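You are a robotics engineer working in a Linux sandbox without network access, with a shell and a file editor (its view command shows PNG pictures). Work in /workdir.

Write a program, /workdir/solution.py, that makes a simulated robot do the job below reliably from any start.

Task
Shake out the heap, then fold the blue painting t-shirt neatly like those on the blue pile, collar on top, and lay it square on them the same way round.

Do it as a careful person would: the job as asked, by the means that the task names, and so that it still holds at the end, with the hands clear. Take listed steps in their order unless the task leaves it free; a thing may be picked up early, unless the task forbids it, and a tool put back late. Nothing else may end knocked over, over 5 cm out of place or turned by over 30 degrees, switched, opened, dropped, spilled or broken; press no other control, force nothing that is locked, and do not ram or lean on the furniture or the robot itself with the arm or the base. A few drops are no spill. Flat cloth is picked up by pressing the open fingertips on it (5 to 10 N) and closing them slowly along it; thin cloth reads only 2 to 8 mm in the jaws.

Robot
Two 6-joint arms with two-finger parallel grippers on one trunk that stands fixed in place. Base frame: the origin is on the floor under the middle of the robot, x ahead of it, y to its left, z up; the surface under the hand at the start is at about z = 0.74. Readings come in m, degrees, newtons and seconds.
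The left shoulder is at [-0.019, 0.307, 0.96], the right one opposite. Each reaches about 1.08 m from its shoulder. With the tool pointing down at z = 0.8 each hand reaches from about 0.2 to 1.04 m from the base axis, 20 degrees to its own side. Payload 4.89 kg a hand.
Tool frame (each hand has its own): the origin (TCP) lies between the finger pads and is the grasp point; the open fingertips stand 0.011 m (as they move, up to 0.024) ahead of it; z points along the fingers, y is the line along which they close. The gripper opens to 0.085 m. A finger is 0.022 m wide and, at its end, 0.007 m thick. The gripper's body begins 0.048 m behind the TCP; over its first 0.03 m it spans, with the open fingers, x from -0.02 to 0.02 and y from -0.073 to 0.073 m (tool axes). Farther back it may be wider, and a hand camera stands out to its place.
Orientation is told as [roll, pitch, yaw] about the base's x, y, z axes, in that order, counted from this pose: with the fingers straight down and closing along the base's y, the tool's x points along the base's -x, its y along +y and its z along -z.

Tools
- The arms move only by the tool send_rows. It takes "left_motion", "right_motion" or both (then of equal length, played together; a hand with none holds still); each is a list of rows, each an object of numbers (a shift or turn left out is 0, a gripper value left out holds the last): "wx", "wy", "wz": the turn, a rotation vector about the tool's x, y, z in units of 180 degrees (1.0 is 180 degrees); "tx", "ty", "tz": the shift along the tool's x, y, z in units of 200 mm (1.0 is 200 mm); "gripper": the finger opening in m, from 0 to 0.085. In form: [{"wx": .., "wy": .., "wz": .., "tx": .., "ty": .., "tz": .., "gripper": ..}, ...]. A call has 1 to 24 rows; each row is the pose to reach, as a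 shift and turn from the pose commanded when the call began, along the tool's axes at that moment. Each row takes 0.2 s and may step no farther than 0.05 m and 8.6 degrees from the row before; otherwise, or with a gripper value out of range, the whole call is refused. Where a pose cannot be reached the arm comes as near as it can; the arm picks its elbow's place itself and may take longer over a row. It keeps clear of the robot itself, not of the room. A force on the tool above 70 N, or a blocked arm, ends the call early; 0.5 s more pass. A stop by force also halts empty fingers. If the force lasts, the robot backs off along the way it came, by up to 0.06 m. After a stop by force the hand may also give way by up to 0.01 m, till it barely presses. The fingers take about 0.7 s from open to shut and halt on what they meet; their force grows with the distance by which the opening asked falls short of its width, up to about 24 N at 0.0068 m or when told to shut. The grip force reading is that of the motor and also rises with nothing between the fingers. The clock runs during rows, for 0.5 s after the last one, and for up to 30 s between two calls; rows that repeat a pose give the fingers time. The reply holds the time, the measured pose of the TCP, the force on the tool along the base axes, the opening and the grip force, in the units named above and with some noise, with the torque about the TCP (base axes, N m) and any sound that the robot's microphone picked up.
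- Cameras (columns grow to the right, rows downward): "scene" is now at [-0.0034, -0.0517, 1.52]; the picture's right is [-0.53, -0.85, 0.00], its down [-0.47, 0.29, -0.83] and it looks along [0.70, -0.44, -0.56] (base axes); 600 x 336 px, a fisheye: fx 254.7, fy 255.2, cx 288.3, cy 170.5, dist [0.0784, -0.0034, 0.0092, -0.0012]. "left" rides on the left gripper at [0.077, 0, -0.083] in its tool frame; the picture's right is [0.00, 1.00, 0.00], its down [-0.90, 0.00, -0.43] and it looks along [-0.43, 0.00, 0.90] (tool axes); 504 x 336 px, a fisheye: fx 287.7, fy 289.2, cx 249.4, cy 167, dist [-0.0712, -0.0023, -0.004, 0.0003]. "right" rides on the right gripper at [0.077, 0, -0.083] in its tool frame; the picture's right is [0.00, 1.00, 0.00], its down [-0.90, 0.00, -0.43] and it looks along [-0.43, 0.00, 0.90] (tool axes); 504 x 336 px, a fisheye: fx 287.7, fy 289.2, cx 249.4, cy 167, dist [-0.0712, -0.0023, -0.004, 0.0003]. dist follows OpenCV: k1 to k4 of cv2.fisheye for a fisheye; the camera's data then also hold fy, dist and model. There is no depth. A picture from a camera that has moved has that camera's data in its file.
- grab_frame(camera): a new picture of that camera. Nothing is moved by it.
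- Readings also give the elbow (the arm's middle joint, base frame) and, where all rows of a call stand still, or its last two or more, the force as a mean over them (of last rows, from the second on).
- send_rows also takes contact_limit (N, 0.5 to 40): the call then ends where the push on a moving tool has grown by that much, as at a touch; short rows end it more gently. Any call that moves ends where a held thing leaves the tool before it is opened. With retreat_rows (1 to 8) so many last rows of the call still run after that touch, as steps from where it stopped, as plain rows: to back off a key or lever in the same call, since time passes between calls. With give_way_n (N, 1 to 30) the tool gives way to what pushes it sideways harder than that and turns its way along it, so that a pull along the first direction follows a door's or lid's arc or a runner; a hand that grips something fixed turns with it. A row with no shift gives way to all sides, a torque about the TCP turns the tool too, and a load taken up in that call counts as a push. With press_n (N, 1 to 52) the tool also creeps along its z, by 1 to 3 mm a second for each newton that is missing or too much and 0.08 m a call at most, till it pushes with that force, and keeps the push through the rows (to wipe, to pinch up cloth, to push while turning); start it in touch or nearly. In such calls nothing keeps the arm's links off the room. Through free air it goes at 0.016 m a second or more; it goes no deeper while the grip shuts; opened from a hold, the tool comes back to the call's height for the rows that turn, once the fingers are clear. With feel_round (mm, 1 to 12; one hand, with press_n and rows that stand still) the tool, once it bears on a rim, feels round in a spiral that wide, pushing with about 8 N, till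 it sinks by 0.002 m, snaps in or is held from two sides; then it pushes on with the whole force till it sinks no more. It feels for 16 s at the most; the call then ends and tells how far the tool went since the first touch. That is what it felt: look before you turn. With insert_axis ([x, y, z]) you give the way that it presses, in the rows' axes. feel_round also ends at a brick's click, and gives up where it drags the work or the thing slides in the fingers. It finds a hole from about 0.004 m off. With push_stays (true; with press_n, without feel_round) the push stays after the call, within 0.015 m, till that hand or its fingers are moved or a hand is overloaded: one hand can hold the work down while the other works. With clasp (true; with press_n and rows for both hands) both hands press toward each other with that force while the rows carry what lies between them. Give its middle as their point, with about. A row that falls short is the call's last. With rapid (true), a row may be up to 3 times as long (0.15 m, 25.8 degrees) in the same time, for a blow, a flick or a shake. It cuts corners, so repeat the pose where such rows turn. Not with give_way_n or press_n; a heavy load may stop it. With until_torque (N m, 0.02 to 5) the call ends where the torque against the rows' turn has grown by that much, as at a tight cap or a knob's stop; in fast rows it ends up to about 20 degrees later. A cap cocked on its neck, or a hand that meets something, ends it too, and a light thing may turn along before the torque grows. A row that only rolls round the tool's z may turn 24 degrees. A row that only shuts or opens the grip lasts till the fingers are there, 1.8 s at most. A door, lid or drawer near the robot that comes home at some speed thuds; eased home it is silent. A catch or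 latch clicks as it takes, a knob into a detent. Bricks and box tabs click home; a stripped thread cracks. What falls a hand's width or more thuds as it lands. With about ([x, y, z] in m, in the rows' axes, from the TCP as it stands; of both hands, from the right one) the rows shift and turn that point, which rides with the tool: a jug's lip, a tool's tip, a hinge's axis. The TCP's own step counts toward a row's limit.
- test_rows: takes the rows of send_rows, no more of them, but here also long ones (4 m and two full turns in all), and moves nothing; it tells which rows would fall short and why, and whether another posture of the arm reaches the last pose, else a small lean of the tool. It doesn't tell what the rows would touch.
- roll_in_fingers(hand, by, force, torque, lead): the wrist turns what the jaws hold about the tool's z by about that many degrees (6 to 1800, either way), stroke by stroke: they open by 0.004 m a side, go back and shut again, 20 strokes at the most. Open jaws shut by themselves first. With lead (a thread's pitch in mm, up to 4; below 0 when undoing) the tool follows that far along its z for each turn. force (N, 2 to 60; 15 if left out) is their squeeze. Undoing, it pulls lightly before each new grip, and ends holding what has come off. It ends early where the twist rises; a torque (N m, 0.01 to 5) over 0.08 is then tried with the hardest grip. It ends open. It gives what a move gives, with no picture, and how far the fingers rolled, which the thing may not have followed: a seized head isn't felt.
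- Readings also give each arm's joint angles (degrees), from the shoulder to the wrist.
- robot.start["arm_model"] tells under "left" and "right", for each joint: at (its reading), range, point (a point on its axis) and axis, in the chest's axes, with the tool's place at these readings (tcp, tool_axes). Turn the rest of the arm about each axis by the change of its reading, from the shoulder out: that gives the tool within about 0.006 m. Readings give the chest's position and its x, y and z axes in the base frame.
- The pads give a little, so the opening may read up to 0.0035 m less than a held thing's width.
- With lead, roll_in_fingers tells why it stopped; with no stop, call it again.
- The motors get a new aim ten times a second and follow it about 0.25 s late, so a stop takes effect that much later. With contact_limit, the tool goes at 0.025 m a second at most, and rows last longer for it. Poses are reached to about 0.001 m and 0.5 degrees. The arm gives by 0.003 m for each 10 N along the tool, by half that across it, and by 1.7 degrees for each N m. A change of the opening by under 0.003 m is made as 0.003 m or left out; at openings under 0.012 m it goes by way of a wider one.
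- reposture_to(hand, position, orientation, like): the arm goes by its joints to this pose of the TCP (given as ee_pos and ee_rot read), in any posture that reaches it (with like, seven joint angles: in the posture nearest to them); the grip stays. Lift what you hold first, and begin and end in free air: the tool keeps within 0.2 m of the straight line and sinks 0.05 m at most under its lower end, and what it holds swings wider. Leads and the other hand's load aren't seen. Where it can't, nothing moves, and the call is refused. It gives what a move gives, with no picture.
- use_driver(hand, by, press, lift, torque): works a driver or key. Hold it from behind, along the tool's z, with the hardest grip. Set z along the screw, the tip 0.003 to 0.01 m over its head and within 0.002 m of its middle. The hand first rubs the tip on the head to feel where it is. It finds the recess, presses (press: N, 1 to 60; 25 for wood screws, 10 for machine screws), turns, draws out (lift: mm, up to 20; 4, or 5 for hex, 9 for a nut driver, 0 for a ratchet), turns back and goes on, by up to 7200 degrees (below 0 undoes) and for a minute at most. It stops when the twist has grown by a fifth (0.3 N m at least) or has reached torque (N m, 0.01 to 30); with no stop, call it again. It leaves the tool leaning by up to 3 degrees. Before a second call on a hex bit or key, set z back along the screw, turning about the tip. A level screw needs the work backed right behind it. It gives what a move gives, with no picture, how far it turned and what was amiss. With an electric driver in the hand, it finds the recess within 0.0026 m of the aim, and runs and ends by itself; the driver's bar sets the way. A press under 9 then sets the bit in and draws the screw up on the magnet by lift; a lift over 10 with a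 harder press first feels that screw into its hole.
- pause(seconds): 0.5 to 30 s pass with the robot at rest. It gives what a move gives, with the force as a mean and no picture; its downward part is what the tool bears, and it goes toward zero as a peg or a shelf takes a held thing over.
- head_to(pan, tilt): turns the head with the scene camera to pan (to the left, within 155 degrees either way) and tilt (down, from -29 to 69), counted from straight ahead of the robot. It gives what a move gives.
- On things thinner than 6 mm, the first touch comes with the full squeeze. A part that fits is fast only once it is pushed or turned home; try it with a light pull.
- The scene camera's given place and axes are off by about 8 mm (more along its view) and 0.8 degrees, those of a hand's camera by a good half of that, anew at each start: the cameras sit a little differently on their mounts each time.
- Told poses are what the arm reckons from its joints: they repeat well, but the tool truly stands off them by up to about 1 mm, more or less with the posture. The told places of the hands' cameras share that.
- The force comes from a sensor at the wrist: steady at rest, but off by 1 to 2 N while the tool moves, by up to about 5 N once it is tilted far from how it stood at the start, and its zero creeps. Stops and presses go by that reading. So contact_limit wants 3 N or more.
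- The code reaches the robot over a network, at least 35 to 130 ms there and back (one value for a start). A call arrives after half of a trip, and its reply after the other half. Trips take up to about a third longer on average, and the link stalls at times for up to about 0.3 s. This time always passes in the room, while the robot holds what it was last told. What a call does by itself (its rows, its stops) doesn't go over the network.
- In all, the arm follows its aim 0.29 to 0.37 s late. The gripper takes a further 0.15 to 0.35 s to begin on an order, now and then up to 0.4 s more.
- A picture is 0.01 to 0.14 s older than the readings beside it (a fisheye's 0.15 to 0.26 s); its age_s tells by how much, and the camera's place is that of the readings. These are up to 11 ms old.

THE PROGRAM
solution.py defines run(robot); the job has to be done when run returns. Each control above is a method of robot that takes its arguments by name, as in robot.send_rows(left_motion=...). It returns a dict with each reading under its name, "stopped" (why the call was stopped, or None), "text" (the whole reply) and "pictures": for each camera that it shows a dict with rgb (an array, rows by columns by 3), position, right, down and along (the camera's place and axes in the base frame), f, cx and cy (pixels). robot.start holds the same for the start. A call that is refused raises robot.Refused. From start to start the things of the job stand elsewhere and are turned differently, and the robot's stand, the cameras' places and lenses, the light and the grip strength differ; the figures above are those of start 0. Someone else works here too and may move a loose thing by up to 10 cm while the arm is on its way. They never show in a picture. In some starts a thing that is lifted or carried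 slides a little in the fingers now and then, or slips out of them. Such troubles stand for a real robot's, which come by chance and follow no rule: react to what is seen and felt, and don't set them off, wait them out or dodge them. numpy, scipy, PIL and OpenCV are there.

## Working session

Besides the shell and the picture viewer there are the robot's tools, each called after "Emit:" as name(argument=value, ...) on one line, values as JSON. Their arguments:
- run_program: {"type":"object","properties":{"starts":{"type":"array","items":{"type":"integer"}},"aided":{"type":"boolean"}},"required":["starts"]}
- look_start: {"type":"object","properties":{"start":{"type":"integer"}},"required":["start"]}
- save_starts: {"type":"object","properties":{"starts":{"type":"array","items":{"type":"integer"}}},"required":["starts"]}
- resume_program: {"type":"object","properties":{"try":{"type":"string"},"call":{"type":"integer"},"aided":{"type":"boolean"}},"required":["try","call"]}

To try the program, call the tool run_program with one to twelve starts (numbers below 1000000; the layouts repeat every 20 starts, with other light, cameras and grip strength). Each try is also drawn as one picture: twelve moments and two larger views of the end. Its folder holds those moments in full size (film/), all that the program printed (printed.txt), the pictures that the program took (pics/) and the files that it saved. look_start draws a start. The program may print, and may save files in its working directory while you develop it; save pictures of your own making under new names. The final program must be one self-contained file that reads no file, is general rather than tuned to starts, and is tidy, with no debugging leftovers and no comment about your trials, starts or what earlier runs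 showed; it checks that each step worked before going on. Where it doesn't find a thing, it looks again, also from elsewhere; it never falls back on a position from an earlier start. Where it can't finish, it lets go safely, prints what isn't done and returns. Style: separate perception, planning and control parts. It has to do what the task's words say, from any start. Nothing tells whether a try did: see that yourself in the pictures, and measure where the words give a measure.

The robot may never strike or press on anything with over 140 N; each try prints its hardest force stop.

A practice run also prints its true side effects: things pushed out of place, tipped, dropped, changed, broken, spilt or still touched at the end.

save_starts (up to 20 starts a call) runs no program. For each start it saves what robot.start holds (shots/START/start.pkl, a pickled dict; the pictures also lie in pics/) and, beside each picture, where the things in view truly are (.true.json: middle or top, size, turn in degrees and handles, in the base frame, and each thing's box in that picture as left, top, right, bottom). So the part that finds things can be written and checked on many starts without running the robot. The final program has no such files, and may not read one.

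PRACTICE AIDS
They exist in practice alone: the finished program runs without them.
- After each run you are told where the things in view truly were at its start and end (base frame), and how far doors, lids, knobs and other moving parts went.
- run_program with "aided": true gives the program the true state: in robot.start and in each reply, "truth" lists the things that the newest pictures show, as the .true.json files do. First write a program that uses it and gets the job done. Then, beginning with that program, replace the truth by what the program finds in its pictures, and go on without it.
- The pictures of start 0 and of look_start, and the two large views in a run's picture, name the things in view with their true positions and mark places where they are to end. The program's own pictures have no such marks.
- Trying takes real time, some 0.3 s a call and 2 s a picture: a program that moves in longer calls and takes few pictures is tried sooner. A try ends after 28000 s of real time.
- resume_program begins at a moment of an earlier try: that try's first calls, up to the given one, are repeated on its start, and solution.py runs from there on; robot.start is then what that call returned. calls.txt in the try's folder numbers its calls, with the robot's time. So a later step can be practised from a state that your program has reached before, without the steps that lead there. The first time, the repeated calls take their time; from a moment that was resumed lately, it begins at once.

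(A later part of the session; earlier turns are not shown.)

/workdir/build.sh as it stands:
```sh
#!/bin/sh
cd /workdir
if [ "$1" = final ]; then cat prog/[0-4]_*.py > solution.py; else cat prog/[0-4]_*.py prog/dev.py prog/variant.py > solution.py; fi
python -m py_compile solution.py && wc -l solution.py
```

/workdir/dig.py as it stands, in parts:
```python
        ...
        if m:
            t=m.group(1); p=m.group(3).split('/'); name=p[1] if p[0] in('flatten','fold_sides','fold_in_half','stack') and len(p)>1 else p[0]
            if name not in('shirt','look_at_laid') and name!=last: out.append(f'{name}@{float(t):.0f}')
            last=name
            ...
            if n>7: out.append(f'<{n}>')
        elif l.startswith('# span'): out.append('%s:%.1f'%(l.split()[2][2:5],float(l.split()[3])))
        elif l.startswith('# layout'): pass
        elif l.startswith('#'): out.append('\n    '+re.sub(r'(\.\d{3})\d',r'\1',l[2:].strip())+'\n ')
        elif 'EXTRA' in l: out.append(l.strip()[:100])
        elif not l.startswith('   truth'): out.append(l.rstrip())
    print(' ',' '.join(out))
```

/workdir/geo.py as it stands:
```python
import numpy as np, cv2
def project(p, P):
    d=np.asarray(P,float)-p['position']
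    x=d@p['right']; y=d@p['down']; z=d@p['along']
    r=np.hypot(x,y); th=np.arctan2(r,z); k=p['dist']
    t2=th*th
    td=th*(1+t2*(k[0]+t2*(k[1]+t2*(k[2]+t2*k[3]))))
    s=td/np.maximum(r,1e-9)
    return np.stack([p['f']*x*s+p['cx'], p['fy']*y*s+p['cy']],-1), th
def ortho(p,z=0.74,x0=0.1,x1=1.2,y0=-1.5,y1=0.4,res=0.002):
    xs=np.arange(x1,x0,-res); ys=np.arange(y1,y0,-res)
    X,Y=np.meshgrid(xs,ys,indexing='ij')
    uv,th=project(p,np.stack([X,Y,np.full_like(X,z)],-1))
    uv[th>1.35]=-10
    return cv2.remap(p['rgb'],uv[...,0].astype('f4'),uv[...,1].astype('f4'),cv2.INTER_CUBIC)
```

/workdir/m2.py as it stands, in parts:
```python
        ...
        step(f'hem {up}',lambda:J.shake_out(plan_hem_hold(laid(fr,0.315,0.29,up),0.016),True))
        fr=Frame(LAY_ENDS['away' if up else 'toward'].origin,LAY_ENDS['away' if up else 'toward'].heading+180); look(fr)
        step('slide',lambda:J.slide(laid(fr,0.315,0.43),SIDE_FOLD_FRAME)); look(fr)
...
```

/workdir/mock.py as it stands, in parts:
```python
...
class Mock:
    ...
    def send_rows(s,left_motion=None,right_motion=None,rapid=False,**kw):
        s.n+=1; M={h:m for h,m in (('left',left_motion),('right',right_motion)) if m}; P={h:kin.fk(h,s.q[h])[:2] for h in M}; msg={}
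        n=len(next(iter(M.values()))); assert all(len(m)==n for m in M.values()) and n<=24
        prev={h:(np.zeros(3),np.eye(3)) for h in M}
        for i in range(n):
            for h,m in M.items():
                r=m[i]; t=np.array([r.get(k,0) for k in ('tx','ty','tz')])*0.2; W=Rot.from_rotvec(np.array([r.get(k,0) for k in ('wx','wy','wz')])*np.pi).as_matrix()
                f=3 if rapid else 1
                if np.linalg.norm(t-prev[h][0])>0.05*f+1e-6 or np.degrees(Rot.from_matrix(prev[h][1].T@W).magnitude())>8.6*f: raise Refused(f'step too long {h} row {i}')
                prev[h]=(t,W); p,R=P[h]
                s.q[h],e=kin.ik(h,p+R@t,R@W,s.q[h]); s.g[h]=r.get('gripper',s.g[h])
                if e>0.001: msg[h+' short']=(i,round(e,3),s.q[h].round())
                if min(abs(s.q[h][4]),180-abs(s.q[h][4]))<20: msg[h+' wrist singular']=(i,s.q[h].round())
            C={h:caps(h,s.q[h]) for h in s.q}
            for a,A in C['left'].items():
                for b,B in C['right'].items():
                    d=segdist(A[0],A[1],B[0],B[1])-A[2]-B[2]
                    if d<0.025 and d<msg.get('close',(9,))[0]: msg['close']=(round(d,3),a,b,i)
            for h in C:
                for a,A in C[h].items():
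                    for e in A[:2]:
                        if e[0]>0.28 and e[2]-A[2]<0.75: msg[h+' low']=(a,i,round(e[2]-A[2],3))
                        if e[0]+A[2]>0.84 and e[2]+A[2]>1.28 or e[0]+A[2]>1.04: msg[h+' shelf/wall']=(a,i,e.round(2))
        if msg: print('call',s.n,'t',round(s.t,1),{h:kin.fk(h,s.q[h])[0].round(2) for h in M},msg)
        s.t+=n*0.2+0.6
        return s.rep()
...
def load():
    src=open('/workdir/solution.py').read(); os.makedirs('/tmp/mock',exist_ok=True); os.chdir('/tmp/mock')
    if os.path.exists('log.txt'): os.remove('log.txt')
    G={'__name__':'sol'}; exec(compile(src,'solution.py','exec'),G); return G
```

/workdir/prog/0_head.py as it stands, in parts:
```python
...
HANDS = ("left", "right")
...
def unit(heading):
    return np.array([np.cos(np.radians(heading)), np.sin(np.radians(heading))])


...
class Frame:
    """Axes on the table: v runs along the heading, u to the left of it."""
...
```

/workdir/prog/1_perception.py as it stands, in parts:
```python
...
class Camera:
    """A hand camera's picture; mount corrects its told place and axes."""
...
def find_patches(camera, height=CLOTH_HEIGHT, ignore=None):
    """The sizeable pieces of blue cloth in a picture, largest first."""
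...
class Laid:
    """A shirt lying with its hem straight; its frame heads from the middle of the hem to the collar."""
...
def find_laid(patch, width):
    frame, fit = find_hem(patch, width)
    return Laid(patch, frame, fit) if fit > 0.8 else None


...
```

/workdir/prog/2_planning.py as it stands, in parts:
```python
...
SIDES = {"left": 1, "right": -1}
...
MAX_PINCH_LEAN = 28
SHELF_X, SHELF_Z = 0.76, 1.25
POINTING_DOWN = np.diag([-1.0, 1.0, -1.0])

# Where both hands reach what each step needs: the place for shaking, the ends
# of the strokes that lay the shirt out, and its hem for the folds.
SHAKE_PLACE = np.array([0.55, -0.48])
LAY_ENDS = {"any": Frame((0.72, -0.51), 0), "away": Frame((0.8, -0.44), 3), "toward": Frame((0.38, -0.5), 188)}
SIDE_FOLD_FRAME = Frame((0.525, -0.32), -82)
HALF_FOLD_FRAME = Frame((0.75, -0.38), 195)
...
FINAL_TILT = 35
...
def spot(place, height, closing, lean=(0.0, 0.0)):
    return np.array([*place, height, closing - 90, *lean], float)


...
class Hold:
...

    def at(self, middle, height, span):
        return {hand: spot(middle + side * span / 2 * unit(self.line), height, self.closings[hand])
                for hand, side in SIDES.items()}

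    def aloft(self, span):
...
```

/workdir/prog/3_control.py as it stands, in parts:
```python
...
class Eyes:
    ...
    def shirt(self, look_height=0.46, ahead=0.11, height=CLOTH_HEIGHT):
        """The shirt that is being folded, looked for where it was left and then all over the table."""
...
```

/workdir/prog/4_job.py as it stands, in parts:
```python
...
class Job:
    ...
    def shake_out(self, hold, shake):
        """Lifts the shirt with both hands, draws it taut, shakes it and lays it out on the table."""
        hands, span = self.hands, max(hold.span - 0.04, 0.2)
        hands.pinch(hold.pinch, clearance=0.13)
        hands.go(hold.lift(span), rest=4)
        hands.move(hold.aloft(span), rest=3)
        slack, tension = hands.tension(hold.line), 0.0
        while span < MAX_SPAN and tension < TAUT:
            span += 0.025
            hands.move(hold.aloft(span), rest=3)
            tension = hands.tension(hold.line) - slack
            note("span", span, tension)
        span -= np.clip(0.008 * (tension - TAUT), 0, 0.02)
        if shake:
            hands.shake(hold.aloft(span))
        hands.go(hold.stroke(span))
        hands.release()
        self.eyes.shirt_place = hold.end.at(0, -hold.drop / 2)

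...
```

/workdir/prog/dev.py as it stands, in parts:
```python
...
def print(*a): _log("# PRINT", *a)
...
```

```bash
cd /workdir && python - <<'EOF'
p='prog/2_planning.py'; s=open(p).read()
s=s.replace('''# Where both hands reach what each step needs: the place for shaking, the ends
# of the strokes that lay the shirt out, and its hem for the folds.
SHAKE_PLACE = np.array([0.55, -0.48])
LAY_ENDS = {"any": Frame((0.72, -0.51), 0), "away": Frame((0.8, -0.44), 3), "toward": Frame((0.38, -0.5), 188)}
''','''# Where both hands reach what each step needs: the left hand's places for shaking
# and at the ends of the strokes that lay the shirt out, and the hem for the folds.
WORK_PLACE = np.array([0.56, -0.45])
SHAKE_PLACE = np.array([0.55, -0.3])
LAY_ENDS = {"any": Frame((0.72, -0.3), 0), "away": Frame((0.79, -0.295), 3), "toward": Frame((0.36, -0.355), 188)}
''')
s=s.replace('''    def at(self, middle, height, span):
        return {hand: spot(middle + side * span / 2 * unit(self.line), height, self.closings[hand])
                for hand, side in SIDES.items()}
''','''    def at(self, place, height, span):
        places = {"left": place, "right": place - span * unit(self.line)}
        return {hand: spot(places[hand], height, self.closings[hand]) for hand in HANDS}

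    def middle_when_laid(self, span):
        return self.end.at(0, -self.drop / 2) - span / 2 * unit(self.line)
''')
open(p,'w').write(s)
p='prog/4_job.py'; s=open(p).read()
s=s.replace("hold.end.at(0, -hold.drop / 2)","hold.middle_when_laid(span)").replace("SHAKE_PLACE","WORK_PLACE")
open(p,'w').write(s)
p='prog/3_control.py'; s=open(p).read()
s=s.replace("SHAKE_PLACE","WORK_PLACE")
open(p,'w').write(s)
EOF
sed -i 's/e\[2\]+A\[2\]>1.28/e[2]+A[2]>1.33/' mock.py
sed -i "s/fr=Frame(LAY_ENDS\['away' if up else 'toward'\].origin,/fr=Frame(LAY_ENDS['away' if up else 'toward'].origin+[0.01,-0.145],/" m2.py
./build.sh; python m2.py | cut -c1-220 | grep -v "^   carry"
```

```text
1023 solution.py
   shake 0.39 28.6
   shake 0.43 31.4
   shake 0.48 34.2
call 70 t 118.0 {'left': array([ 0.36, -0.35,  0.78]), 'right': array([ 0.4 , -0.64,  0.78])} {'right shelf/wall': ('grip', 6, array([ 0.84, -0.57,  1.3 ]))}
   hem False 22.6
call 74 t 127.2 {'left': array([ 0.39, -0.37,  0.83]), 'right': array([ 0.73, -0.56,  0.83])} {'close': (np.float64(0.024), 'w1', 'upper', 5)}
   slide 8.6
call 87 t 153.6 {'left': array([ 0.36, -0.36,  0.78]), 'right': array([ 0.4 , -0.64,  0.78])} {'right shelf/wall': ('grip', 6, array([ 0.84, -0.57,  1.3 ]))}
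   hem again 22.6
   hem True 22.4
   slide 11.2
   hem again 22.4
   side1 9.8
   side2 9.8
   slide 8.4
{'left': (array([  0.72,  -0.31,   0.  , -75.  ,   3.11, -11.59]), array([-0.37, -0.  , -0.93])), 'right': (array([  0.76,  -0.45,   0.  , 105.  ,  -3.11,  11.59]), array([-0.21, -0.  , -0.98]))}
   half 10.8
call 151 t 283.6 {'left': array([0.6 , 0.07, 0.82]), 'right': array([ 0.59, -0.08,  0.82])} {'left shelf/wall': ('w3', 4, array([0.8 , 0.11, 1.28]))}
call 161 t 303.8 {'left': array([ 0.7 , -0.05,  0.82]), 'right': array([ 0.7 , -0.2 ,  0.82])} {'left shelf/wall': ('w3', 1, array([0.82, 0.06, 1.28])), 'right shelf/wall': ('w3', 6, array([ 0.89, -0.25,  1.28]))}
call 171 t 324.2 {'left': array([ 0.61, -0.06,  0.82]), 'right': array([ 0.63, -0.21,  0.82])} {'right shelf/wall': ('w3', 4, array([ 0.82, -0.24,  1.28]))}
call 191 t 363.6 {'left': array([ 0.68, -0.05,  0.82]), 'right': array([ 0.69, -0.2 ,  0.82])} {'left shelf/wall': ('w3', 3, array([0.82, 0.05, 1.29])), 'right shelf/wall': ('w3', 6, array([ 0.88, -0.25,  1.28]))}
call 201 t 384.0 {'left': array([ 0.64, -0.01,  0.82]), 'right': array([ 0.69, -0.15,  0.82])} {'right shelf/wall': ('w3', 4, array([ 0.86, -0.14,  1.29])), 'left shelf/wall': ('w3', 5, array([0.8 , 0.11, 1.28]))}
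call 221 t 424.2 {'left': array([0.6 , 0.05, 0.82]), 'right': array([ 0.55, -0.1 ,  0.82])} {'left shelf/wall': ('w3', 2, array([0.8 , 0.04, 1.28]))}
call 271 t 521.6 {'left': array([0.67, 0.07, 0.82]), 'right': array([ 0.67, -0.08,  0.82])} {'left shelf/wall': ('w3', 6, array([0.86, 0.13, 1.28])), 'right shelf/wall': ('w3', 6, array([ 0.85, -0.14,  1.28]))}
call 281 t 542.2 {'left': array([0.6 , 0.07, 0.82]), 'right': array([ 0.55, -0.07,  0.82])} {'left shelf/wall': ('w3', 2, array([0.8 , 0.05, 1.28]))}
call 291 t 562.2 {'left': array([ 0.57, -0.07,  0.82]), 'right': array([ 0.6 , -0.22,  0.82])} {'right shelf/wall': ('w3', 1, array([ 0.79, -0.24,  1.28]))}
call 301 t 581.8 {'left': array([ 0.64, -0.09,  0.82]), 'right': array([ 0.68, -0.23,  0.82])} {'right shelf/wall': ('w3', 4, array([ 0.87, -0.25,  1.28])), 'left shelf/wall': ('w3', 4, array([0.81, 0.01, 1.28]))}
```

```bash
cd /workdir && sed -i 's/SHELF_X, SHELF_Z = 0.76, 1.25/SHELF_X, SHELF_Z = 0.72, 1.21/' prog/2_planning.py && cat > prog/variant.py <<'EOF'
def variant(k):
    global HEM_SHAKE, FINAL_TILT
    HEM_SHAKE = k in (1, 3, 6, 9, 13)
    if k in (2, 3, 11): FINAL_TILT = 10
EOF
./build.sh; python m2.py | cut -c1-220 | grep -v "^   carry"; sed -i 's/from_print = .*//' prog/1_perception.py; grep -n "^$" -c prog/1_perception.py; python - <<'EOF'
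import pickle,numpy as np,glob
exec(''.join(open(f).read() for f in ('/workdir/prog/0_head.py','/workdir/prog/1_perception.py')))
for f in sorted(glob.glob('/workdir/runs/01[12]_start*/snap_b_right.pkl')):
    p=pickle.load(open(f,'rb'))['pictures']['right']; P=find_patches(Camera(p)); L=find_laid(P[0],0.315)
    print(f[14:26],L and (round(float(L.fit),2),round(L.width,3),round(L.length,3),L.face_up,L.lies_open,np.interp([-0.085,0.085],L.edges.us,L.edges.far).round(3)))
EOF
```

```text
1025 solution.py
   shake 0.39 28.6
   shake 0.43 31.4
   shake 0.48 34.2
call 70 t 118.0 {'left': array([ 0.36, -0.35,  0.78]), 'right': array([ 0.4 , -0.64,  0.78])} {'right shelf/wall': ('grip', 7, array([ 0.82, -0.56,  1.31]))}
   hem False 22.8
call 74 t 127.4 {'left': array([ 0.39, -0.37,  0.83]), 'right': array([ 0.73, -0.56,  0.83])} {'close': (np.float64(0.024), 'w1', 'upper', 5)}
   slide 8.6
call 87 t 153.8 {'left': array([ 0.36, -0.36,  0.78]), 'right': array([ 0.4 , -0.64,  0.78])} {'right shelf/wall': ('grip', 7, array([ 0.82, -0.56,  1.31]))}
   hem again 22.8
   hem True 22.4
   slide 11.2
   hem again 22.4
   side1 9.8
   side2 9.8
   slide 8.4
{'left': (array([  0.72,  -0.31,   0.  , -75.  ,   3.11, -11.59]), array([-0.37, -0.  , -0.93])), 'right': (array([  0.76,  -0.45,   0.  , 105.  ,  -3.11,  11.59]), array([-0.21, -0.  , -0.98]))}
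   half 10.8
54
011_start0/s None
011_start1/s (1.0, np.float64(0.312), np.float64(0.427), np.False_, np.True_, array([0.403, 0.404]))
011_start11/ (0.98, np.float64(0.322), np.float64(0.431), np.False_, np.True_, array([0.402, 0.411]))
011_start13/ (0.92, np.float64(0.298), np.float64(0.423), np.False_, np.True_, array([0.394, 0.403]))
011_start16/ (0.97, np.float64(0.314), np.float64(0.441), np.False_, np.True_, array([0.408, 0.42 ]))
011_start18/ (0.93, np.float64(0.564), np.float64(0.253), np.False_, np.False_, array([0.243, 0.19 ]))
011_start2/s None
011_start3/s None
011_start4/s (0.93, np.float64(0.304), np.float64(0.431), np.False_, np.True_, array([0.398, 0.409]))
011_start5/s (1.0, np.float64(0.314), np.float64(0.437), np.False_, np.False_, array([0.349, 0.402]))
011_start6/s (0.97, np.float64(0.306), np.float64(0.289), np.False_, np.False_, array([0.281, 0.284]))
011_start9/s (1.0, np.float64(0.318), np.float64(0.409), np.True_, np.True_, array([0.365, 0.391]))
012_start0/s (1.0, np.float64(0.32), np.float64(0.427), np.False_, np.True_, array([0.402, 0.374]))
012_start1/s None
012_start10/ None
012_start11/ (1.0, np.float64(0.318), np.float64(0.415), np.False_, np.True_, array([0.384, 0.398]))
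012_start13/ (1.0, np.float64(0.306), np.float64(0.423), np.False_, np.True_, array([0.384, 0.404]))
012_start14/ (1.0, np.float64(0.316), np.float64(0.419), np.False_, np.True_, array([0.391, 0.389]))
012_start15/ None
012_start3/s (0.99, np.float64(0.314), np.float64(0.431), np.False_, np.False_, array([0.352, 0.411]))
012_start6/s (0.99, np.float64(0.314), np.float64(0.433), np.False_, np.False_, array([0.356, 0.391]))
012_start8/s (1.0, np.float64(0.316), np.float64(0.429), np.False_, np.True_, array([0.402, 0.393]))
```

```bash
cd /workdir && python - <<'EOF'
p='prog/1_perception.py'; s=open(p).read()
s=s.replace("    return Laid(patch, frame, fit) if fit > 0.8 else None","""    shirt = Laid(patch, frame, fit) if fit > 0.8 else None
    return shirt if shirt is not None and abs(shirt.width - width) < 0.03 else None""")
open(p,'w').write(s)
EOF
./build.sh
```

```text
1026 solution.py
```

Emit:
run_program(starts=[0,1,2,3,5,6,7,8,4,9,11,13], aided=true)

```text
start 0: the program ran to its end; ended at 199 s after 110 calls; force stops 0; side effects: smock is still touched; picture: runs/014_start0/film.png
truly, at the start (base frame, m): blue painting t-shirt middle [0.592, -0.39, 0.772], its own corners (two of the hem, then the upper outer ends) [[0.671, -0.384, 0.741], [0.599, -0.393, 0.741], [0.543, -0.291, 0.741], [0.647, -0.466, 0.741]], the middle of its top edge [0.508, -0.366, 0.745], 20% lying open; folded blue t-shirt middle [0.705, -0.018, 0.771], turned -97.0 degrees; folded blue t-shirt middle [0.715, -0.022, 0.75], turned -99.0 degrees
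truly, at the end (base frame, m): blue painting t-shirt middle [0.471, -0.461, 0.754], its own corners (two of the hem, then the upper outer ends) [[0.361, -0.451, 0.745], [0.393, -0.551, 0.747], [0.475, -0.536, 0.759], [0.479, -0.431, 0.752]], the middle of its top edge [0.365, -0.48, 0.744], 26% lying open

start 1: the program ran to its end; ended at 251 s after 129 calls; force stops 0; side effects: none; picture: runs/014_start1/film.png
truly, at the start (base frame, m): blue painting t-shirt middle [0.592, -0.39, 0.772], its own corners (two of the hem, then the upper outer ends) [[0.671, -0.384, 0.741], [0.599, -0.393, 0.741], [0.543, -0.291, 0.741], [0.647, -0.466, 0.741]], the middle of its top edge [0.508, -0.366, 0.745], 20% lying open; folded blue t-shirt middle [0.811, -0.124, 0.771], turned -88.0 degrees; folded blue t-shirt middle [0.821, -0.119, 0.75], turned -90.0 degrees
truly, at the end (base frame, m): blue painting t-shirt middle [0.66, -0.524, 0.753], its own corners (two of the hem, then the upper outer ends) [[0.73, -0.287, 0.75], [0.571, -0.489, 0.768], [0.608, -0.569, 0.776], [0.557, -0.451, 0.741]], the middle of its top edge [0.56, -0.635, 0.754], 39% lying open
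truly, parts that move: light switch rocker turns from -7 (shut) to 7 (open) degrees: 7 at the start, 7 to 7 on the way, 7 at the end

start 2: the program ran to its end; ended at 250 s after 125 calls; force stops 0; side effects: smock is still touched; picture: runs/014_start2/film.png
truly, at the start (base frame, m): blue painting t-shirt middle [0.592, -0.39, 0.772], its own corners (two of the hem, then the upper outer ends) [[0.671, -0.384, 0.741], [0.599, -0.393, 0.741], [0.543, -0.291, 0.741], [0.647, -0.466, 0.741]], the middle of its top edge [0.508, -0.366, 0.745], 20% lying open
truly, at the end (base frame, m): blue painting t-shirt middle [0.557, -0.564, 0.99], its own corners (two of the hem, then the upper outer ends) [[0.55, -0.294, 1.081], [0.567, -0.4, 0.818], [0.605, -0.732, 0.894], [0.529, -0.61, 0.93]], the middle of its top edge [0.558, -0.747, 1.085], 18% lying open
truly, parts that move: light switch rocker turns from -7 (shut) to 7 (open) degrees: 7 at the start, 7 to 7 on the way, 7 at the end

start 3: the program ran to its end; ended at 251 s after 128 calls; force stops 0; side effects: none; picture: runs/014_start3/film.png
truly, at the start (base frame, m): blue painting t-shirt middle [0.592, -0.39, 0.772], its own corners (two of the hem, then the upper outer ends) [[0.671, -0.384, 0.741], [0.599, -0.393, 0.741], [0.543, -0.291, 0.741], [0.647, -0.466, 0.741]], the middle of its top edge [0.508, -0.366, 0.745], 20% lying open; folded blue t-shirt middle [0.727, -0.118, 0.771], turned -80.0 degrees; folded blue t-shirt middle [0.739, -0.106, 0.75], turned -83.0 degrees
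truly, at the end (base frame, m): blue painting t-shirt middle [0.669, -0.521, 0.749], its own corners (two of the hem, then the upper outer ends) [[0.52, -0.642, 0.742], [0.695, -0.771, 0.742], [0.521, -0.521, 0.741], [0.622, -0.313, 0.741]], the middle of its top edge [0.693, -0.338, 0.742], 53% lying open
truly, parts that move: light switch rocker turns from -7 (shut) to 7 (open) degrees: 7 at the start, 7 to 7 on the way, 7 at the end

start 5: the program ran to its end; ended at 252 s after 130 calls; force stops 0; side effects: smock is still touched; picture: runs/014_start5/film.png
truly, at the start (base frame, m): blue painting t-shirt middle [0.592, -0.39, 0.772], its own corners (two of the hem, then the upper outer ends) [[0.671, -0.384, 0.741], [0.599, -0.393, 0.741], [0.543, -0.291, 0.741], [0.647, -0.466, 0.741]], the middle of its top edge [0.508, -0.366, 0.745], 20% lying open
truly, at the end (base frame, m): blue painting t-shirt middle [0.552, -0.577, 1.052], its own corners (two of the hem, then the upper outer ends) [[0.551, -0.296, 1.091], [0.522, -0.528, 0.999], [0.527, -0.609, 1.008], [0.534, -0.572, 0.894]], the middle of its top edge [0.548, -0.773, 1.049], 19% lying open
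truly, parts that move: light switch rocker turns from -7 (shut) to 7 (open) degrees: 7 at the start, 7 to 7 on the way, 7 at the end

start 6: the program ran to its end; ended at 252 s after 126 calls; force stops 0; side effects: none; picture: runs/014_start6/film.png
truly, at the start (base frame, m): blue painting t-shirt middle [0.592, -0.39, 0.772], its own corners (two of the hem, then the upper outer ends) [[0.671, -0.384, 0.741], [0.599, -0.393, 0.741], [0.543, -0.291, 0.741], [0.647, -0.466, 0.741]], the middle of its top edge [0.508, -0.366, 0.745], 20% lying open; folded blue t-shirt middle [0.794, -0.119, 0.771], turned -87.0 degrees; folded blue t-shirt middle [0.806, -0.114, 0.75], turned -89.0 degrees
truly, at the end (base frame, m): blue painting t-shirt middle [0.695, -0.579, 0.754], its own corners (two of the hem, then the upper outer ends) [[0.721, -0.319, 0.751], [0.658, -0.543, 0.768], [0.664, -0.601, 0.769], [0.537, -0.556, 0.742]], the middle of its top edge [0.684, -0.766, 0.742], 38% lying open
truly, parts that move: light switch rocker turns from -7 (shut) to 7 (open) degrees: 7 at the start, 7 to 7 on the way, 7 at the end

start 7: the program ran to its end; ended at 251 s after 127 calls; force stops 0; side effects: smock is still touched; picture: runs/014_start7/film.png
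truly, at the start (base frame, m): blue painting t-shirt middle [0.592, -0.39, 0.772], its own corners (two of the hem, then the upper outer ends) [[0.671, -0.384, 0.741], [0.599, -0.393, 0.741], [0.543, -0.291, 0.741], [0.647, -0.466, 0.741]], the middle of its top edge [0.508, -0.366, 0.745], 20% lying open
truly, at the end (base frame, m): blue painting t-shirt middle [0.69, -0.476, 0.756], its own corners (two of the hem, then the upper outer ends) [[0.619, -0.519, 0.751], [0.69, -0.739, 0.742], [0.562, -0.434, 0.746], [0.718, -0.304, 0.765]], the middle of its top edge [0.707, -0.309, 0.749], 33% lying open; folded blue t-shirt middle [0.706, -0.058, 0.771], turned -87.0 degrees; folded blue t-shirt middle [0.716, -0.053, 0.75], turned -90.0 degrees

start 8: the program ran to its end; ended at 221 s after 114 calls; force stops 0; side effects: none; picture: runs/014_start8/film.png
truly, at the start (base frame, m): blue painting t-shirt middle [0.592, -0.39, 0.772], its own corners (two of the hem, then the upper outer ends) [[0.671, -0.384, 0.741], [0.599, -0.393, 0.741], [0.543, -0.291, 0.741], [0.647, -0.466, 0.741]], the middle of its top edge [0.508, -0.366, 0.745], 20% lying open; folded blue t-shirt middle [0.773, -0.039, 0.771], turned -70.0 degrees; folded blue t-shirt middle [0.782, -0.03, 0.75], turned -72.0 degrees
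truly, at the end (base frame, m): blue painting t-shirt middle [0.764, -0.047, 0.8], its own corners (two of the hem, then the upper outer ends) [[0.828, 0.021, 0.791], [0.805, -0.112, 0.783], [0.806, -0.134, 0.792], [0.815, -0.027, 0.795]], the middle of its top edge [0.852, 0.004, 0.783], 29% lying open; folded blue t-shirt middle [0.773, -0.039, 0.771], turned -70.0 degrees; folded blue t-shirt middle [0.782, -0.03, 0.75], turned -72.0 degrees
truly, parts that move: light switch rocker turns from -7 (shut) to 7 (open) degrees: 7 at the start, 7 to 7 on the way, 7 at the end; door lever turns from 0 (shut) to 40 (open) degrees: -0 at the start, -0 to -0 on the way, -0 at the end

start 4: the program ran to its end; ended at 235 s after 122 calls; force stops 0; side effects: none; picture: runs/014_start4/film.png
truly, at the start (base frame, m): blue painting t-shirt middle [0.598, -0.369, 0.772], its own corners (two of the hem, then the upper outer ends) [[0.519, -0.376, 0.741], [0.591, -0.367, 0.741], [0.647, -0.468, 0.741], [0.543, -0.294, 0.741]], the middle of its top edge [0.682, -0.394, 0.745], 20% lying open; folded blue t-shirt middle [0.663, -0.058, 0.771], turned -105.0 degrees; folded blue t-shirt middle [0.672, -0.058, 0.75], turned -108.0 degrees
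truly, at the end (base frame, m): blue painting t-shirt middle [0.665, -0.053, 0.797], its own corners (two of the hem, then the upper outer ends) [[0.78, 0.021, 0.745], [0.691, -0.166, 0.787], [0.685, -0.12, 0.807], [0.715, -0.04, 0.788]], the middle of its top edge [0.77, -0.087, 0.783], 31% lying open; folded blue t-shirt middle [0.663, -0.058, 0.771], turned -105.0 degrees; folded blue t-shirt middle [0.672, -0.058, 0.75], turned -108.0 degrees
truly, parts that move: light switch rocker turns from -7 (shut) to 7 (open) degrees: 7 at the start, 7 to 7 on the way, 7 at the end

start 9: the program ran to its end; ended at 236 s after 123 calls; force stops 0; side effects: none; picture: runs/014_start9/film.png
truly, at the start (base frame, m): blue painting t-shirt middle [0.598, -0.369, 0.772], its own corners (two of the hem, then the upper outer ends) [[0.519, -0.376, 0.741], [0.591, -0.367, 0.741], [0.647, -0.468, 0.741], [0.543, -0.294, 0.741]], the middle of its top edge [0.682, -0.394, 0.745], 20% lying open; folded blue t-shirt middle [0.659, -0.066, 0.771], turned -79.0 degrees
truly, at the end (base frame, m): blue painting t-shirt middle [0.658, -0.061, 0.793], its own corners (two of the hem, then the upper outer ends) [[0.705, 0.069, 0.743], [0.741, -0.153, 0.742], [0.715, -0.078, 0.794], [0.699, -0.028, 0.798]], the middle of its top edge [0.767, -0.025, 0.782], 34% lying open; folded blue t-shirt middle [0.658, -0.066, 0.771], turned -79.0 degrees; folded blue t-shirt middle [0.669, -0.054, 0.75], turned -82.0 degrees

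start 11: the program ran to its end; ended at 235 s after 128 calls; force stops 0; side effects: none; picture: runs/014_start11/film.png
truly, at the start (base frame, m): blue painting t-shirt middle [0.598, -0.369, 0.772], its own corners (two of the hem, then the upper outer ends) [[0.519, -0.376, 0.741], [0.591, -0.367, 0.741], [0.647, -0.468, 0.741], [0.543, -0.294, 0.741]], the middle of its top edge [0.682, -0.394, 0.745], 20% lying open; folded blue t-shirt middle [0.662, -0.036, 0.771], turned -95.0 degrees; folded blue t-shirt middle [0.672, -0.038, 0.75], turned -98.0 degrees
truly, at the end (base frame, m): blue painting t-shirt middle [0.636, -0.026, 0.796], its own corners (two of the hem, then the upper outer ends) [[0.745, 0.067, 0.742], [0.709, -0.107, 0.787], [0.626, -0.052, 0.797], [0.679, -0.014, 0.792]], the middle of its top edge [0.742, -0.067, 0.783], 30% lying open; folded blue t-shirt middle [0.662, -0.036, 0.771], turned -95.0 degrees; folded blue t-shirt middle [0.672, -0.038, 0.75], turned -98.0 degrees
truly, parts that move: light switch rocker turns from -7 (shut) to 7 (open) degrees: 7 at the start, 7 to 7 on the way, 7 at the end; door lever turns from 0 (shut) to 40 (open) degrees: -0 at the start, -0 to -0 on the way, -0 at the end

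start 13: the program ran to its end; ended at 252 s after 136 calls; force stops 0; side effects: none; picture: runs/014_start13/film.png
truly, at the start (base frame, m): blue painting t-shirt middle [0.598, -0.369, 0.772], its own corners (two of the hem, then the upper outer ends) [[0.519, -0.376, 0.741], [0.591, -0.367, 0.741], [0.647, -0.468, 0.741], [0.543, -0.294, 0.741]], the middle of its top edge [0.682, -0.394, 0.745], 20% lying open; folded blue t-shirt middle [0.655, -0.052, 0.771], turned -97.0 degrees; folded blue t-shirt middle [0.664, -0.056, 0.75], turned -100.0 degrees
truly, at the end (base frame, m): blue painting t-shirt middle [0.555, -0.434, 0.749], its own corners (two of the hem, then the upper outer ends) [[0.695, -0.354, 0.764], [0.739, -0.395, 0.752], [0.455, -0.442, 0.758], [0.497, -0.471, 0.747]], the middle of its top edge [0.364, -0.495, 0.742], 51% lying open
```

```bash
cd /workdir && python - <<'EOF'
s=open('dig.py').read()
s=s.replace("name=p[1] if p[0] in('flatten','fold_sides','fold_in_half','stack') and len(p)>1 else p[0]","name=p[1] if len(p)>1 and p[1] in('shake_out','slide','shirt','flat_shirt','find_pile') else p[0]").replace("('shirt','look_at_laid')","('shirt','flat_shirt','find_pile')")
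s=s.replace("""        elif l.startswith('#'): out.append('\\n    '+re.sub(r'(\\.\\d{3})\\d',r'\\1',l[2:].strip())+'\\n ')""","""        elif l.startswith('#'): out.append('{'+re.sub(r'[\\[\\]]','',re.sub(r'0?(\\.\\d{3})\\d',r'\\1',l[2:].strip())).replace('False','F').replace('True','T').replace('PRINT Trying again:','!!')+'}')""")
s=s.replace("out.append('%s:%.1f'%(l.split()[2][2:5],float(l.split()[3])))","(out.pop() if out[-1][:2]=='s=' else 0), out.append('s=%s:%.1f'%(l.split()[2][2:5],float(l.split()[3])))")
open('dig.py','w').write(s)
EOF
python dig.py 014
```

```text
== runs/014_start0
  survey@2 <8> {open None} shake_out@26 g2.7,3.2 s=500:1.6 <9> <10> {open .987 .322 .309 F F} shake_out@73 g3.5,3.5 s=329:3.4 <11> <12> {open .913 .328 .441 F T} slide@102 <13> {laid .863 .529 -.309 279.000 .330 .441} fold_near_side@115 g4.5,4.5 <14> {laid .841 .554 -.297 28.636 .238 .445} fold_far_side@135 g2.5,0.5 {!! the cloth is not in the fingers} put_down@140 <15> {laid .810 .561 -.298 281.317 .238 .445} fold_far_side@146 g2.5,2.7 <16> {laid 1.000 .555 -.294 277.363 .178 .447} slide@160 <17> {laid 1.000 .755 -.371 196.363 .178 .447} fold_in_half@173 g0.0,0.0 {!! the cloth is not in the fingers} put_down@178 <18> {laid 1.000 .762 -.364 198.000 .180 .441} fold_in_half@186 g2.0,2.0 EXTRA {'right hand out of reach, approached as far as the arm can': 'row 20 (row 20: the arm would m {!! a hand fell short of its aim} put_down@196 EXTRA {'left hand out of reach, approached as far as the arm can': 'row 1 (row 1: the arm would meet _run_module_as_main@198 EXTRA {'left hand out of reach, approached as far as the arm can': 'row 1 (row 1: the arm would meet {CRASH Traceback (most recent call last):}   File "solution.py", line 833, in do     step = step()   File "solution.py", line 925, in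 fold_in_half     self.hands.carry(plan_half_fold(strip, length, self.bite))     ~~~~~~~~~~~~~~~~^^^^^^^^^^^^^^^^^^^^^^^^^^^^^^^^^^^^^^^^^^   File "solution.py", line 702, in carry     self.go({hand: track[1:] for hand, track in tracks.items()})     ~~~~~~~^^^^^^^^^^^^^^^^^^^^^^^^^^^^^^^^^^^^^^^^^^^^^^^^^^^^^   File "solution.py", line 669, in go     self.send({hand: [{**self.row(hand, pose), **fingers} for pose in way[first:first + 24]]     ~~~~~~~~~^^^^^^^^^^^^^^^^^^^^^^^^^^^^^^^^^^^^^^^^^^^^^^^^^^^^^^^^^^^^^^^^^^^^^^^^^^^^^^^                for hand, way in poses.items()}, rapid=rapid, **options)                ^^^^^^^^^^^^^^^^^^^^^^^^^^^^^^^^^^^^^^^^^^^^^^^^^^^^^^^^   File "solution.py", line 642, in send     raise Setback("a hand fell short of its aim") <run_path>.Setback: a hand fell short of its aim  During handling of the above exception, another exception occurred:  Traceback (most recent call last):   File "solution.py", line 969, in run     job.do()     ~~~~~~^^   File "solution.py", line 838, in do     self.put_down()     ~~~~~~~~~~~~~^^   File "solution.py", line 963, in put_down     hands.release()     ~~~~~~~~~~~~~^^   File "solution.py", line 697, in release     self.draw_back(hands)     ~~~~~~~~~~~~~~^^^^^^^   File "solution.py", line 685, in draw_back     self.move(spots)     ~~~~~~~~~^^^^^^^   File "solution.py", line 673, in move     self.go({hand: [spot] for hand, spot in spots.items()}, **options)     ~~~~~~~^^^^^^^^^^^^^^^^^^^^^^^^^^^^^^^^^^^^^^^^^^^^^^^^^^^^^^^^^^^   File "solution.py", line 669, in go     self.send({hand: [{**self.row(hand, pose), **fingers} for pose in way[first:first + 24]]     ~~~~~~~~~^^^^^^^^^^^^^^^^^^^^^^^^^^^^^^^^^^^^^^^^^^^^^^^^^^^^^^^^^^^^^^^^^^^^^^^^^^^^^^^                for hand, way in poses.items()}, rapid=rapid, **options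)                ^^^^^^^^^^^^^^^^^^^^^^^^^^^^^^^^^^^^^^^^^^^^^^^^^^^^^^^^   File "solution.py", line 642, in send     raise Setback("a hand fell short of its aim") <run_path>.Setback: a hand fell short of its aim  During handling of the above exception, another exception occurred:  Traceback (most recent call last):   File "solution.py", line 1019, in run     try: _run(_Proxy(robot))          ~~~~^^^^^^^^^^^^^^^   File "solution.py", line 971, in run     job.put_down()     ~~~~~~~~~~~~^^   File "solution.py", line 963, in put_down     hands.release()     ~~~~~~~~~~~~~^^   File "solution.py", line 697, in release     self.draw_back(hands)     ~~~~~~~~~~~~~~^^^^^^^   File "solution.py", line 685, in draw_back     self.move(spots)     ~~~~~~~~~^^^^^^^   File "solution.py", line 673, in move     self.go({hand: [spot] for hand, spot in spots.items()}, **options)     ~~~~~~~^^^^^^^^^^^^^^^^^^^^^^^^^^^^^^^^^^^^^^^^^^^^^^^^^^^^^^^^^^^   File "solution.py", line 669, in go     self.send({hand: [{**self.row(hand, pose), **fingers} for pose in way[first:first + 24]]     ~~~~~~~~~^^^^^^^^^^^^^^^^^^^^^^^^^^^^^^^^^^^^^^^^^^^^^^^^^^^^^^^^^^^^^^^^^^^^^^^^^^^^^^^                for hand, way in poses.items()}, rapid=rapid, **options)                ^^^^^^^^^^^^^^^^^^^^^^^^^^^^^^^^^^^^^^^^^^^^^^^^^^^^^^^^   File "solution.py", line 642, in send     raise Setback("a hand fell short of its aim") <run_path>.Setback: a hand fell short of its aim 
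== runs/014_start1
  survey@3 <8> <9> {open None} shake_out@31 g3.6,3.6 s=450:1.8 <10> <11> {open 1.000 .318 .279 F F} shake_out@76 g2.9,4.0 s=322:2.5 <12> {open .989 .326 .433 F T} slide@111 <13> {laid .937 .524 -.316 279.000 .326 .431} fold_near_side@124 g4.0,4.0 <14> {laid .854 .541 -.309 282.682 .238 .431} fold_far_side@140 g2.5,2.5 <15> {laid 1.000 .536 -.307 278.045 .178 .439} slide@155 <16> {laid 1.000 .754 -.370 196.977 .176 .439} fold_in_half@168 g2.9,2.5 EXTRA {'left hand out of reach, approached as far as the arm can': 'row 18 (row 18: the arm would me {!! a hand fell short of its aim} put_down@177 <17> {laid 1.000 .325 -.504 17.317 .182 .225} <18> {open None} shake_out@186 g4.0,4.4 EXTRA {'left hand out of reach, approached as far as the arm can': 'row 7 (row 7: the arm would meet {!! a hand fell short of its aim} put_down@197 <19> {open None} shake_out@210 g3.6,0.0 {!! the cloth is not in the fingers} put_down@217 <20> {open None} shake_out@223 g3.6,3.2 s=334:2.0 {time limit}
== runs/014_start2
  survey@2 <8> {open None} shake_out@27 g3.5,2.4 s=500:1.5 <9> <10> {open .987 .326 .309 F F} shake_out@76 g3.5,3.2 s=330:2.8 <11> {open .850 .330 .435 F T} slide@110 <12> {laid .854 .528 -.309 279.065 .330 .441} fold_near_side@123 g4.3,4.1 <13> {laid 1.000 .554 -.301 28.363 .250 .445} fold_far_side@142 g1.6,1.6 <14> {laid 1.000 .547 -.300 278.724 .190 .447} slide@156 <15> {laid 1.000 .759 -.367 197.659 .186 .453} fold_in_half@169 g0.0,0.0 {!! the cloth is not in the fingers} put_down@175 <16> {laid 1.000 .766 -.365 198.000 .190 .447} fold_in_half@182 g2.7,2.4 EXTRA {'left hand out of reach, approached as far as the arm can': 'row 19 (row 19: the arm would me {!! a hand fell short of its aim} put_down@192 <17> {laid 1.000 .340 -.507 19.363 .194 .223} <18> {open None}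 shake_out@200 g3.5,3.5 s=285:1.9 <19> {open None} shake_out@235 g1.6,4.1 s=408:-0.0 {time limit}
== runs/014_start3
  survey@2 <8> {open None} shake_out@28 g4.0,3.6 s=500:2.1 <9> <10> {open .987 .322 .307 F F} shake_out@79 g3.6,3.2 s=325:3.4 <11> {open .943 .326 .431 F T} slide@113 <12> {laid .947 .523 -.308 28.023 .326 .437} fold_near_side@126 g3.6,4.0 <13> {laid 1.000 .543 -.300 281.317 .246 .443} fold_far_side@141 g2.2,2.5 <14> {laid 1.000 .531 -.297 28.767 .184 .443} slide@158 <15> {laid 1.000 .753 -.374 195.682 .182 .445} fold_in_half@170 g1.4,2.9 EXTRA {'left hand out of reach, approached as far as the arm can': 'row 18 (row 18: the arm would me {!! a hand fell short of its aim} put_down@180 <16> {laid .921 .543 -.432 193.636 .200 .227} <17> {open None} shake_out@188 g3.2,4.0 s=288:2.1 <18> {open None} shake_out@216 g3.6,2.5 s=464:1.3 <19> {time limit}
== runs/014_start4
  survey@2 <8> {open None} shake_out@27 g3.6,4.0 s=500:2.8 <9> <10> {open .995 .322 .313 T F} shake_out@75 g4.0,4.4 s=325:3.5 <11> {open 1.000 .322 .417 F T} slide@108 <12> {laid .965 .541 -.330 277.363 .326 .407} fold_near_side@124 g4.4,4.4 <13> {laid 1.000 .568 -.317 275.045 .254 .415} fold_far_side@144 g2.0,2.8 <14> {laid 1.000 .559 -.311 271.364 .186 .419} slide@158 <15> {laid .997 .757 -.371 196.295 .184 .423} fold_in_half@171 g0.0,0.0 {!! the cloth is not in the fingers} put_down@177 <16> {laid 1.000 .769 -.372 194.317 .188 .417} fold_in_half@184 g2.0,0.0 {!! the cloth is not in the fingers} put_down@190 <17> {laid 1.000 .781 -.370 194.659 .188 .421} fold_in_half@197 g4.8,2.0 <18> {pile .663 -.058 -14.620 .174 .208 .045} <19> {package .493 -.443 197.500 .186 .214 .955} stack@216 g3.6,3.2 inspect@233 <20> {placed .004 .020 2.000} <21>
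== runs/014_start5
  survey@2 <8> <9> {open None} shake_out@29 g2.7,2.7 s=500:2.2 <10> <11> {open 1.000 .322 .307 F F} shake_out@74 g4.1,3.6 s=326:2.3 <12> {open .878 .328 .435 F T} slide@105 <13> {laid .882 .525 -.308 28.363 .330 .439} fold_near_side@117 g4.1,4.1 <14> {laid .967 .548 -.301 28.636 .246 .443} fold_far_side@135 g2.0,1.5 <15> {laid 1.000 .540 -.302 279.000 .188 .445} slide@151 <16> {laid 1.000 .755 -.368 197.045 .190 .447} fold_in_half@165 g0.0,0.0 {!! the cloth is not in the fingers} put_down@171 <17> {laid 1.000 .765 -.370 195.682 .190 .445} fold_in_half@177 g2.7,1.5 EXTRA {'left hand out of reach, approached as far as the arm can': 'row 20 (row 20: the arm would me {!! a hand fell short of its aim} put_down@188 <18> {laid 1.000 .556 -.429 195.000 .186 .229} <19> {open None} shake_out@195 g3.6,4.4 s=283:2.4 <20> {open None} shake_out@228 g1.5,3.6 s=499:2.2 {time limit}
== runs/014_start6
  survey@2 <8> {open None} shake_out@28 g3.7,3.7 s=500:1.9 <9> {open 1.000 .322 .311 F F} shake_out@74 g2.7,3.1 s=325:3.7 <10> <11> {open .963 .326 .435 F T} slide@110 <12> {laid .969 .524 -.315 279.341 .322 .429} fold_near_side@124 g3.7,4.8 <13> {laid .963 .548 -.307 28.363 .244 .435} fold_far_side@143 g2.0,2.4 <14> {laid 1.000 .537 -.304 276.274 .184 .441} slide@158 <15> {laid .995 .755 -.370 196.636 .182 .441} fold_in_half@170 g1.4,1.4 EXTRA {'left hand out of reach, approached as far as the arm can': 'row 19 (row 19: the arm would me {!! a hand fell short of its aim} put_down@180 <16> {laid 1.000 .562 -.431 198.341 .190 .225} <17> {open None} shake_out@188 g2.4,4.8 s=300:1.6 <18> {open None} shake_out@220 g2.4,3.7 s=477:1.6 {time limit}
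== runs/014_start7
  survey@2 <8> {open None} shake_out@26 g3.6,3.6 s=500:1.9 <9> {open .984 .322 .305 F F} shake_out@72 g2.0,3.6 s=327:3.6 <10> {open .926 .326 .435 F T} slide@99 <11> {laid .943 .526 -.308 279.000 .326 .435} fold_near_side@111 g3.6,3.2 <12> {laid .958 .553 -.298 279.408 .244 .439} fold_far_side@131 g2.0,1.6 <13> {laid 1.000 .546 -.297 278.727 .186 .439} slide@146 <14> {laid 1.000 .754 -.371 195.066 .186 .441} fold_in_half@160 g0.0,2.0 {!! the cloth is not in the fingers} put_down@166 <15> {laid 1.000 .759 -.367 196.636 .186 .439} fold_in_half@173 g2.0,2.4 EXTRA {'left hand out of reach, approached as far as the arm can': 'row 19 (row 19: the arm would me {!! a hand fell short of its aim} put_down@183 <16> {laid 1.000 .547 -.421 199.085 .188 .227} <17> {open None} shake_out@191 g3.6,3.2 s=275:2.1 <18> {open None} shake_out@222 g3.6,3.2 s=430:1.4 {time limit}
== runs/014_start8
  survey@2 <8> <9> {open None} shake_out@29 g2.4,3.5 s=500:2.0 <10> {open .995 .318 .311 F F} shake_out@78 g2.9,3.5 s=325:1.8 <11> {open .965 .324 .431 F T} slide@111 <12> {laid .958 .535 -.308 278.317 .324 .433} fold_near_side@125 g4.8,3.5 <13> {laid .847 .558 -.296 279.406 .238 .439} fold_far_side@140 g2.4,2.4 <14> {laid 1.000 .543 -.293 278.727 .178 .441} slide@154 <15> {laid 1.000 .761 -.370 195.682 .178 .445} fold_in_half@167 g0.0,0.0 {!! the cloth is not in the fingers} put_down@173 <16> {laid 1.000 .770 -.367 195.682 .180 .441} fold_in_half@180 g2.0,3.3 <17> {pile .770 -.040 2.108 .174 .206 .048} <18> {package .448 -.458 196.699 .184 .226 .961} stack@199 g4.0,3.3 inspect@219 <19> {placed .014 .004 4.000} <20>
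== runs/014_start9
  survey@2 <8> {open None} shake_out@28 g2.3,3.5 s=450:3.4 <9> <10> {open .987 .322 .307 T F} shake_out@67 g3.5,2.7 s=327:3.7 <11> {open .898 .328 .421 F T} slide@103 <12> {laid .854 .540 -.332 277.364 .330 .411} fold_near_side@120 g4.3,3.9 <13> {laid 1.000 .569 -.317 277.363 .246 .421} fold_far_side@137 g1.6,1.6 <14> {laid 1.000 .551 -.314 276.000 .194 .425} slide@154 <15> {laid 1.000 .760 -.364 197.317 .190 .433} fold_in_half@167 g0.0,0.0 {!! the cloth is not in the fingers} put_down@174 <16> {laid .992 .769 -.363 196.363 .194 .427} fold_in_half@181 g1.6,1.6 <17> {pile .656 -.064 1.668 .174 .206 .055} <18> {package .486 -.440 194.300 .206 .214 .943} stack@201 g0.0,1.6 {!! the cloth is not in the fingers} put_down@208 <19> {pile .656 -.064 11.116 .174 .206 .055} <20> {package .487 -.439 193.260 .210 .214 .925} stack@216 g2.0,3.5 inspect@234 <21> {placed .017 .020 .000} <22>
== runs/014_start11
  survey@2 <8> {open None} shake_out@25 g3.2,3.6 s=450:2.2 <9> <10> {open .995 .322 .301 T F} shake_out@68 g3.2,3.2 s=323:3.9 <11> {open .993 .318 .421 F T} slide@99 <12> {laid .984 .545 -.331 276.341 .322 .411} fold_near_side@112 g3.6,3.6 <13> {laid .932 .573 -.295 274.232 .252 .441} fold_far_side@131 g2.1,1.7 <14> {laid .916 .562 -.299 272.593 .190 .439} slide@147 <15> {laid .925 .756 -.369 196.914 .190 .443} fold_in_half@159 g0.0,0.0 {!! the cloth is not in the fingers} put_down@166 <16> {laid .921 .765 -.365 196.636 .194 .437} fold_in_half@172 g0.0,0.8 {!! the cloth is not in the fingers} put_down@177 <17> {laid .913 .772 -.363 196.636 .194 .439} fold_in_half@183 g3.2,2.7 <18> {pile .660 -.034 -4.864 .174 .207 .047} <19> {package .443 -.453 20.459 .190 .234 .892} stack@201 g0.4,5.3 {!! the cloth is not in the fingers} put_down@208 <20> {pile .658 -.034 -4.261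 .174 .208 .047} <21> {package .446 -.455 20.882 .190 .230 .907} stack@216 g2.7,5.3 inspect@233 <22> {placed -.003 -.009 -6.000} <23>
== runs/014_start13
  survey@2 <8> {open None} shake_out@29 g3.1,4.4 s=450:2.3 <9> <10> {open .997 .320 .295 T F} shake_out@74 g3.6,2.9 s=296:1.3 <11> {open 1.000 .318 .421 F T} slide@111 <12> {laid .991 .551 -.327 274.363 .322 .409} fold_near_side@125 g4.4,3.1 <13> {laid .997 .583 -.309 274.364 .242 .421} fold_far_side@148 g2.1,2.1 <14> {laid .975 .570 -.309 27.954 .186 .421} slide@166 <15> {laid .967 .753 -.367 197.317 .186 .425} fold_in_half@179 g0.8,1.6 {!! the cloth is not in the fingers} put_down@185 <16> {laid .963 .368 -.498 18.682 .186 .429} {!! the hem is out of the left hand's reach} put_down@191 <17> {laid .960 .368 -.498 18.682 .186 .429} {!! the hem is out of the left hand's reach} put_down@196 <18> {laid .963 .367 -.497 18.000 .186 .429} {!! the hem is out of the left hand's reach} put_down@202 <19> {laid .965 .367 -.497 18.000 .186 .431} {!! the hem is out of the left hand's reach} put_down@207 <20> {laid .963 .367 -.497 18.614 .186 .431} {!! the hem is out of the left hand's reach} put_down@213 <21> {laid .965 .367 -.497 18.341 .186 .431} {!! the hem is out of the left hand's reach} put_down@218 <22> {laid .960 .367 -.498 18.614 .186 .429} {!! the hem is out of the left hand's reach} put_down@224 <23> {laid .965 .367 -.497 18.000 .186 .431} {!! the hem is out of the left hand's reach} put_down@230 <24> {laid .960 .367 -.497 18.000 .186 .431} {!! the hem is out of the left hand's reach} put_down@235 <25> {laid .963 .367 -.497 18.341 .186 .429} {!! the hem is out of the left hand's reach} put_down@241 <26> {laid .965 .367 -.497 18.000 .186 .431} {!! the hem is out of the left hand's reach} put_down@246 <27> {laid .963 .368 -.497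 18.682 .186 .431} {!! the hem is out of the left hand's reach} put_down@252 {time limit}
```

```bash
cd /workdir && sed -i 's/0?(\\.\\d{3})\\d/(?:(?<!\\d)0)?(\\.\\d{3})\\d/' dig.py && sed -i "s/        elif not l.startswith('   truth'): out.append(l.rstrip())/        elif not l.startswith(' ') and l.strip(): out.append(l.rstrip()[:80])/" dig.py && grep -n "(?<" dig.py | wc -l; python ov.py 6 0.0024 0.54 0.745 014 0:12,13,14,16,17,18 8:11,12,13,14,15,18 4:11,12,13,14,15,19 9:11,12,13,14,15,18 11:11,12,13,14,15,19
```

```text
1
```

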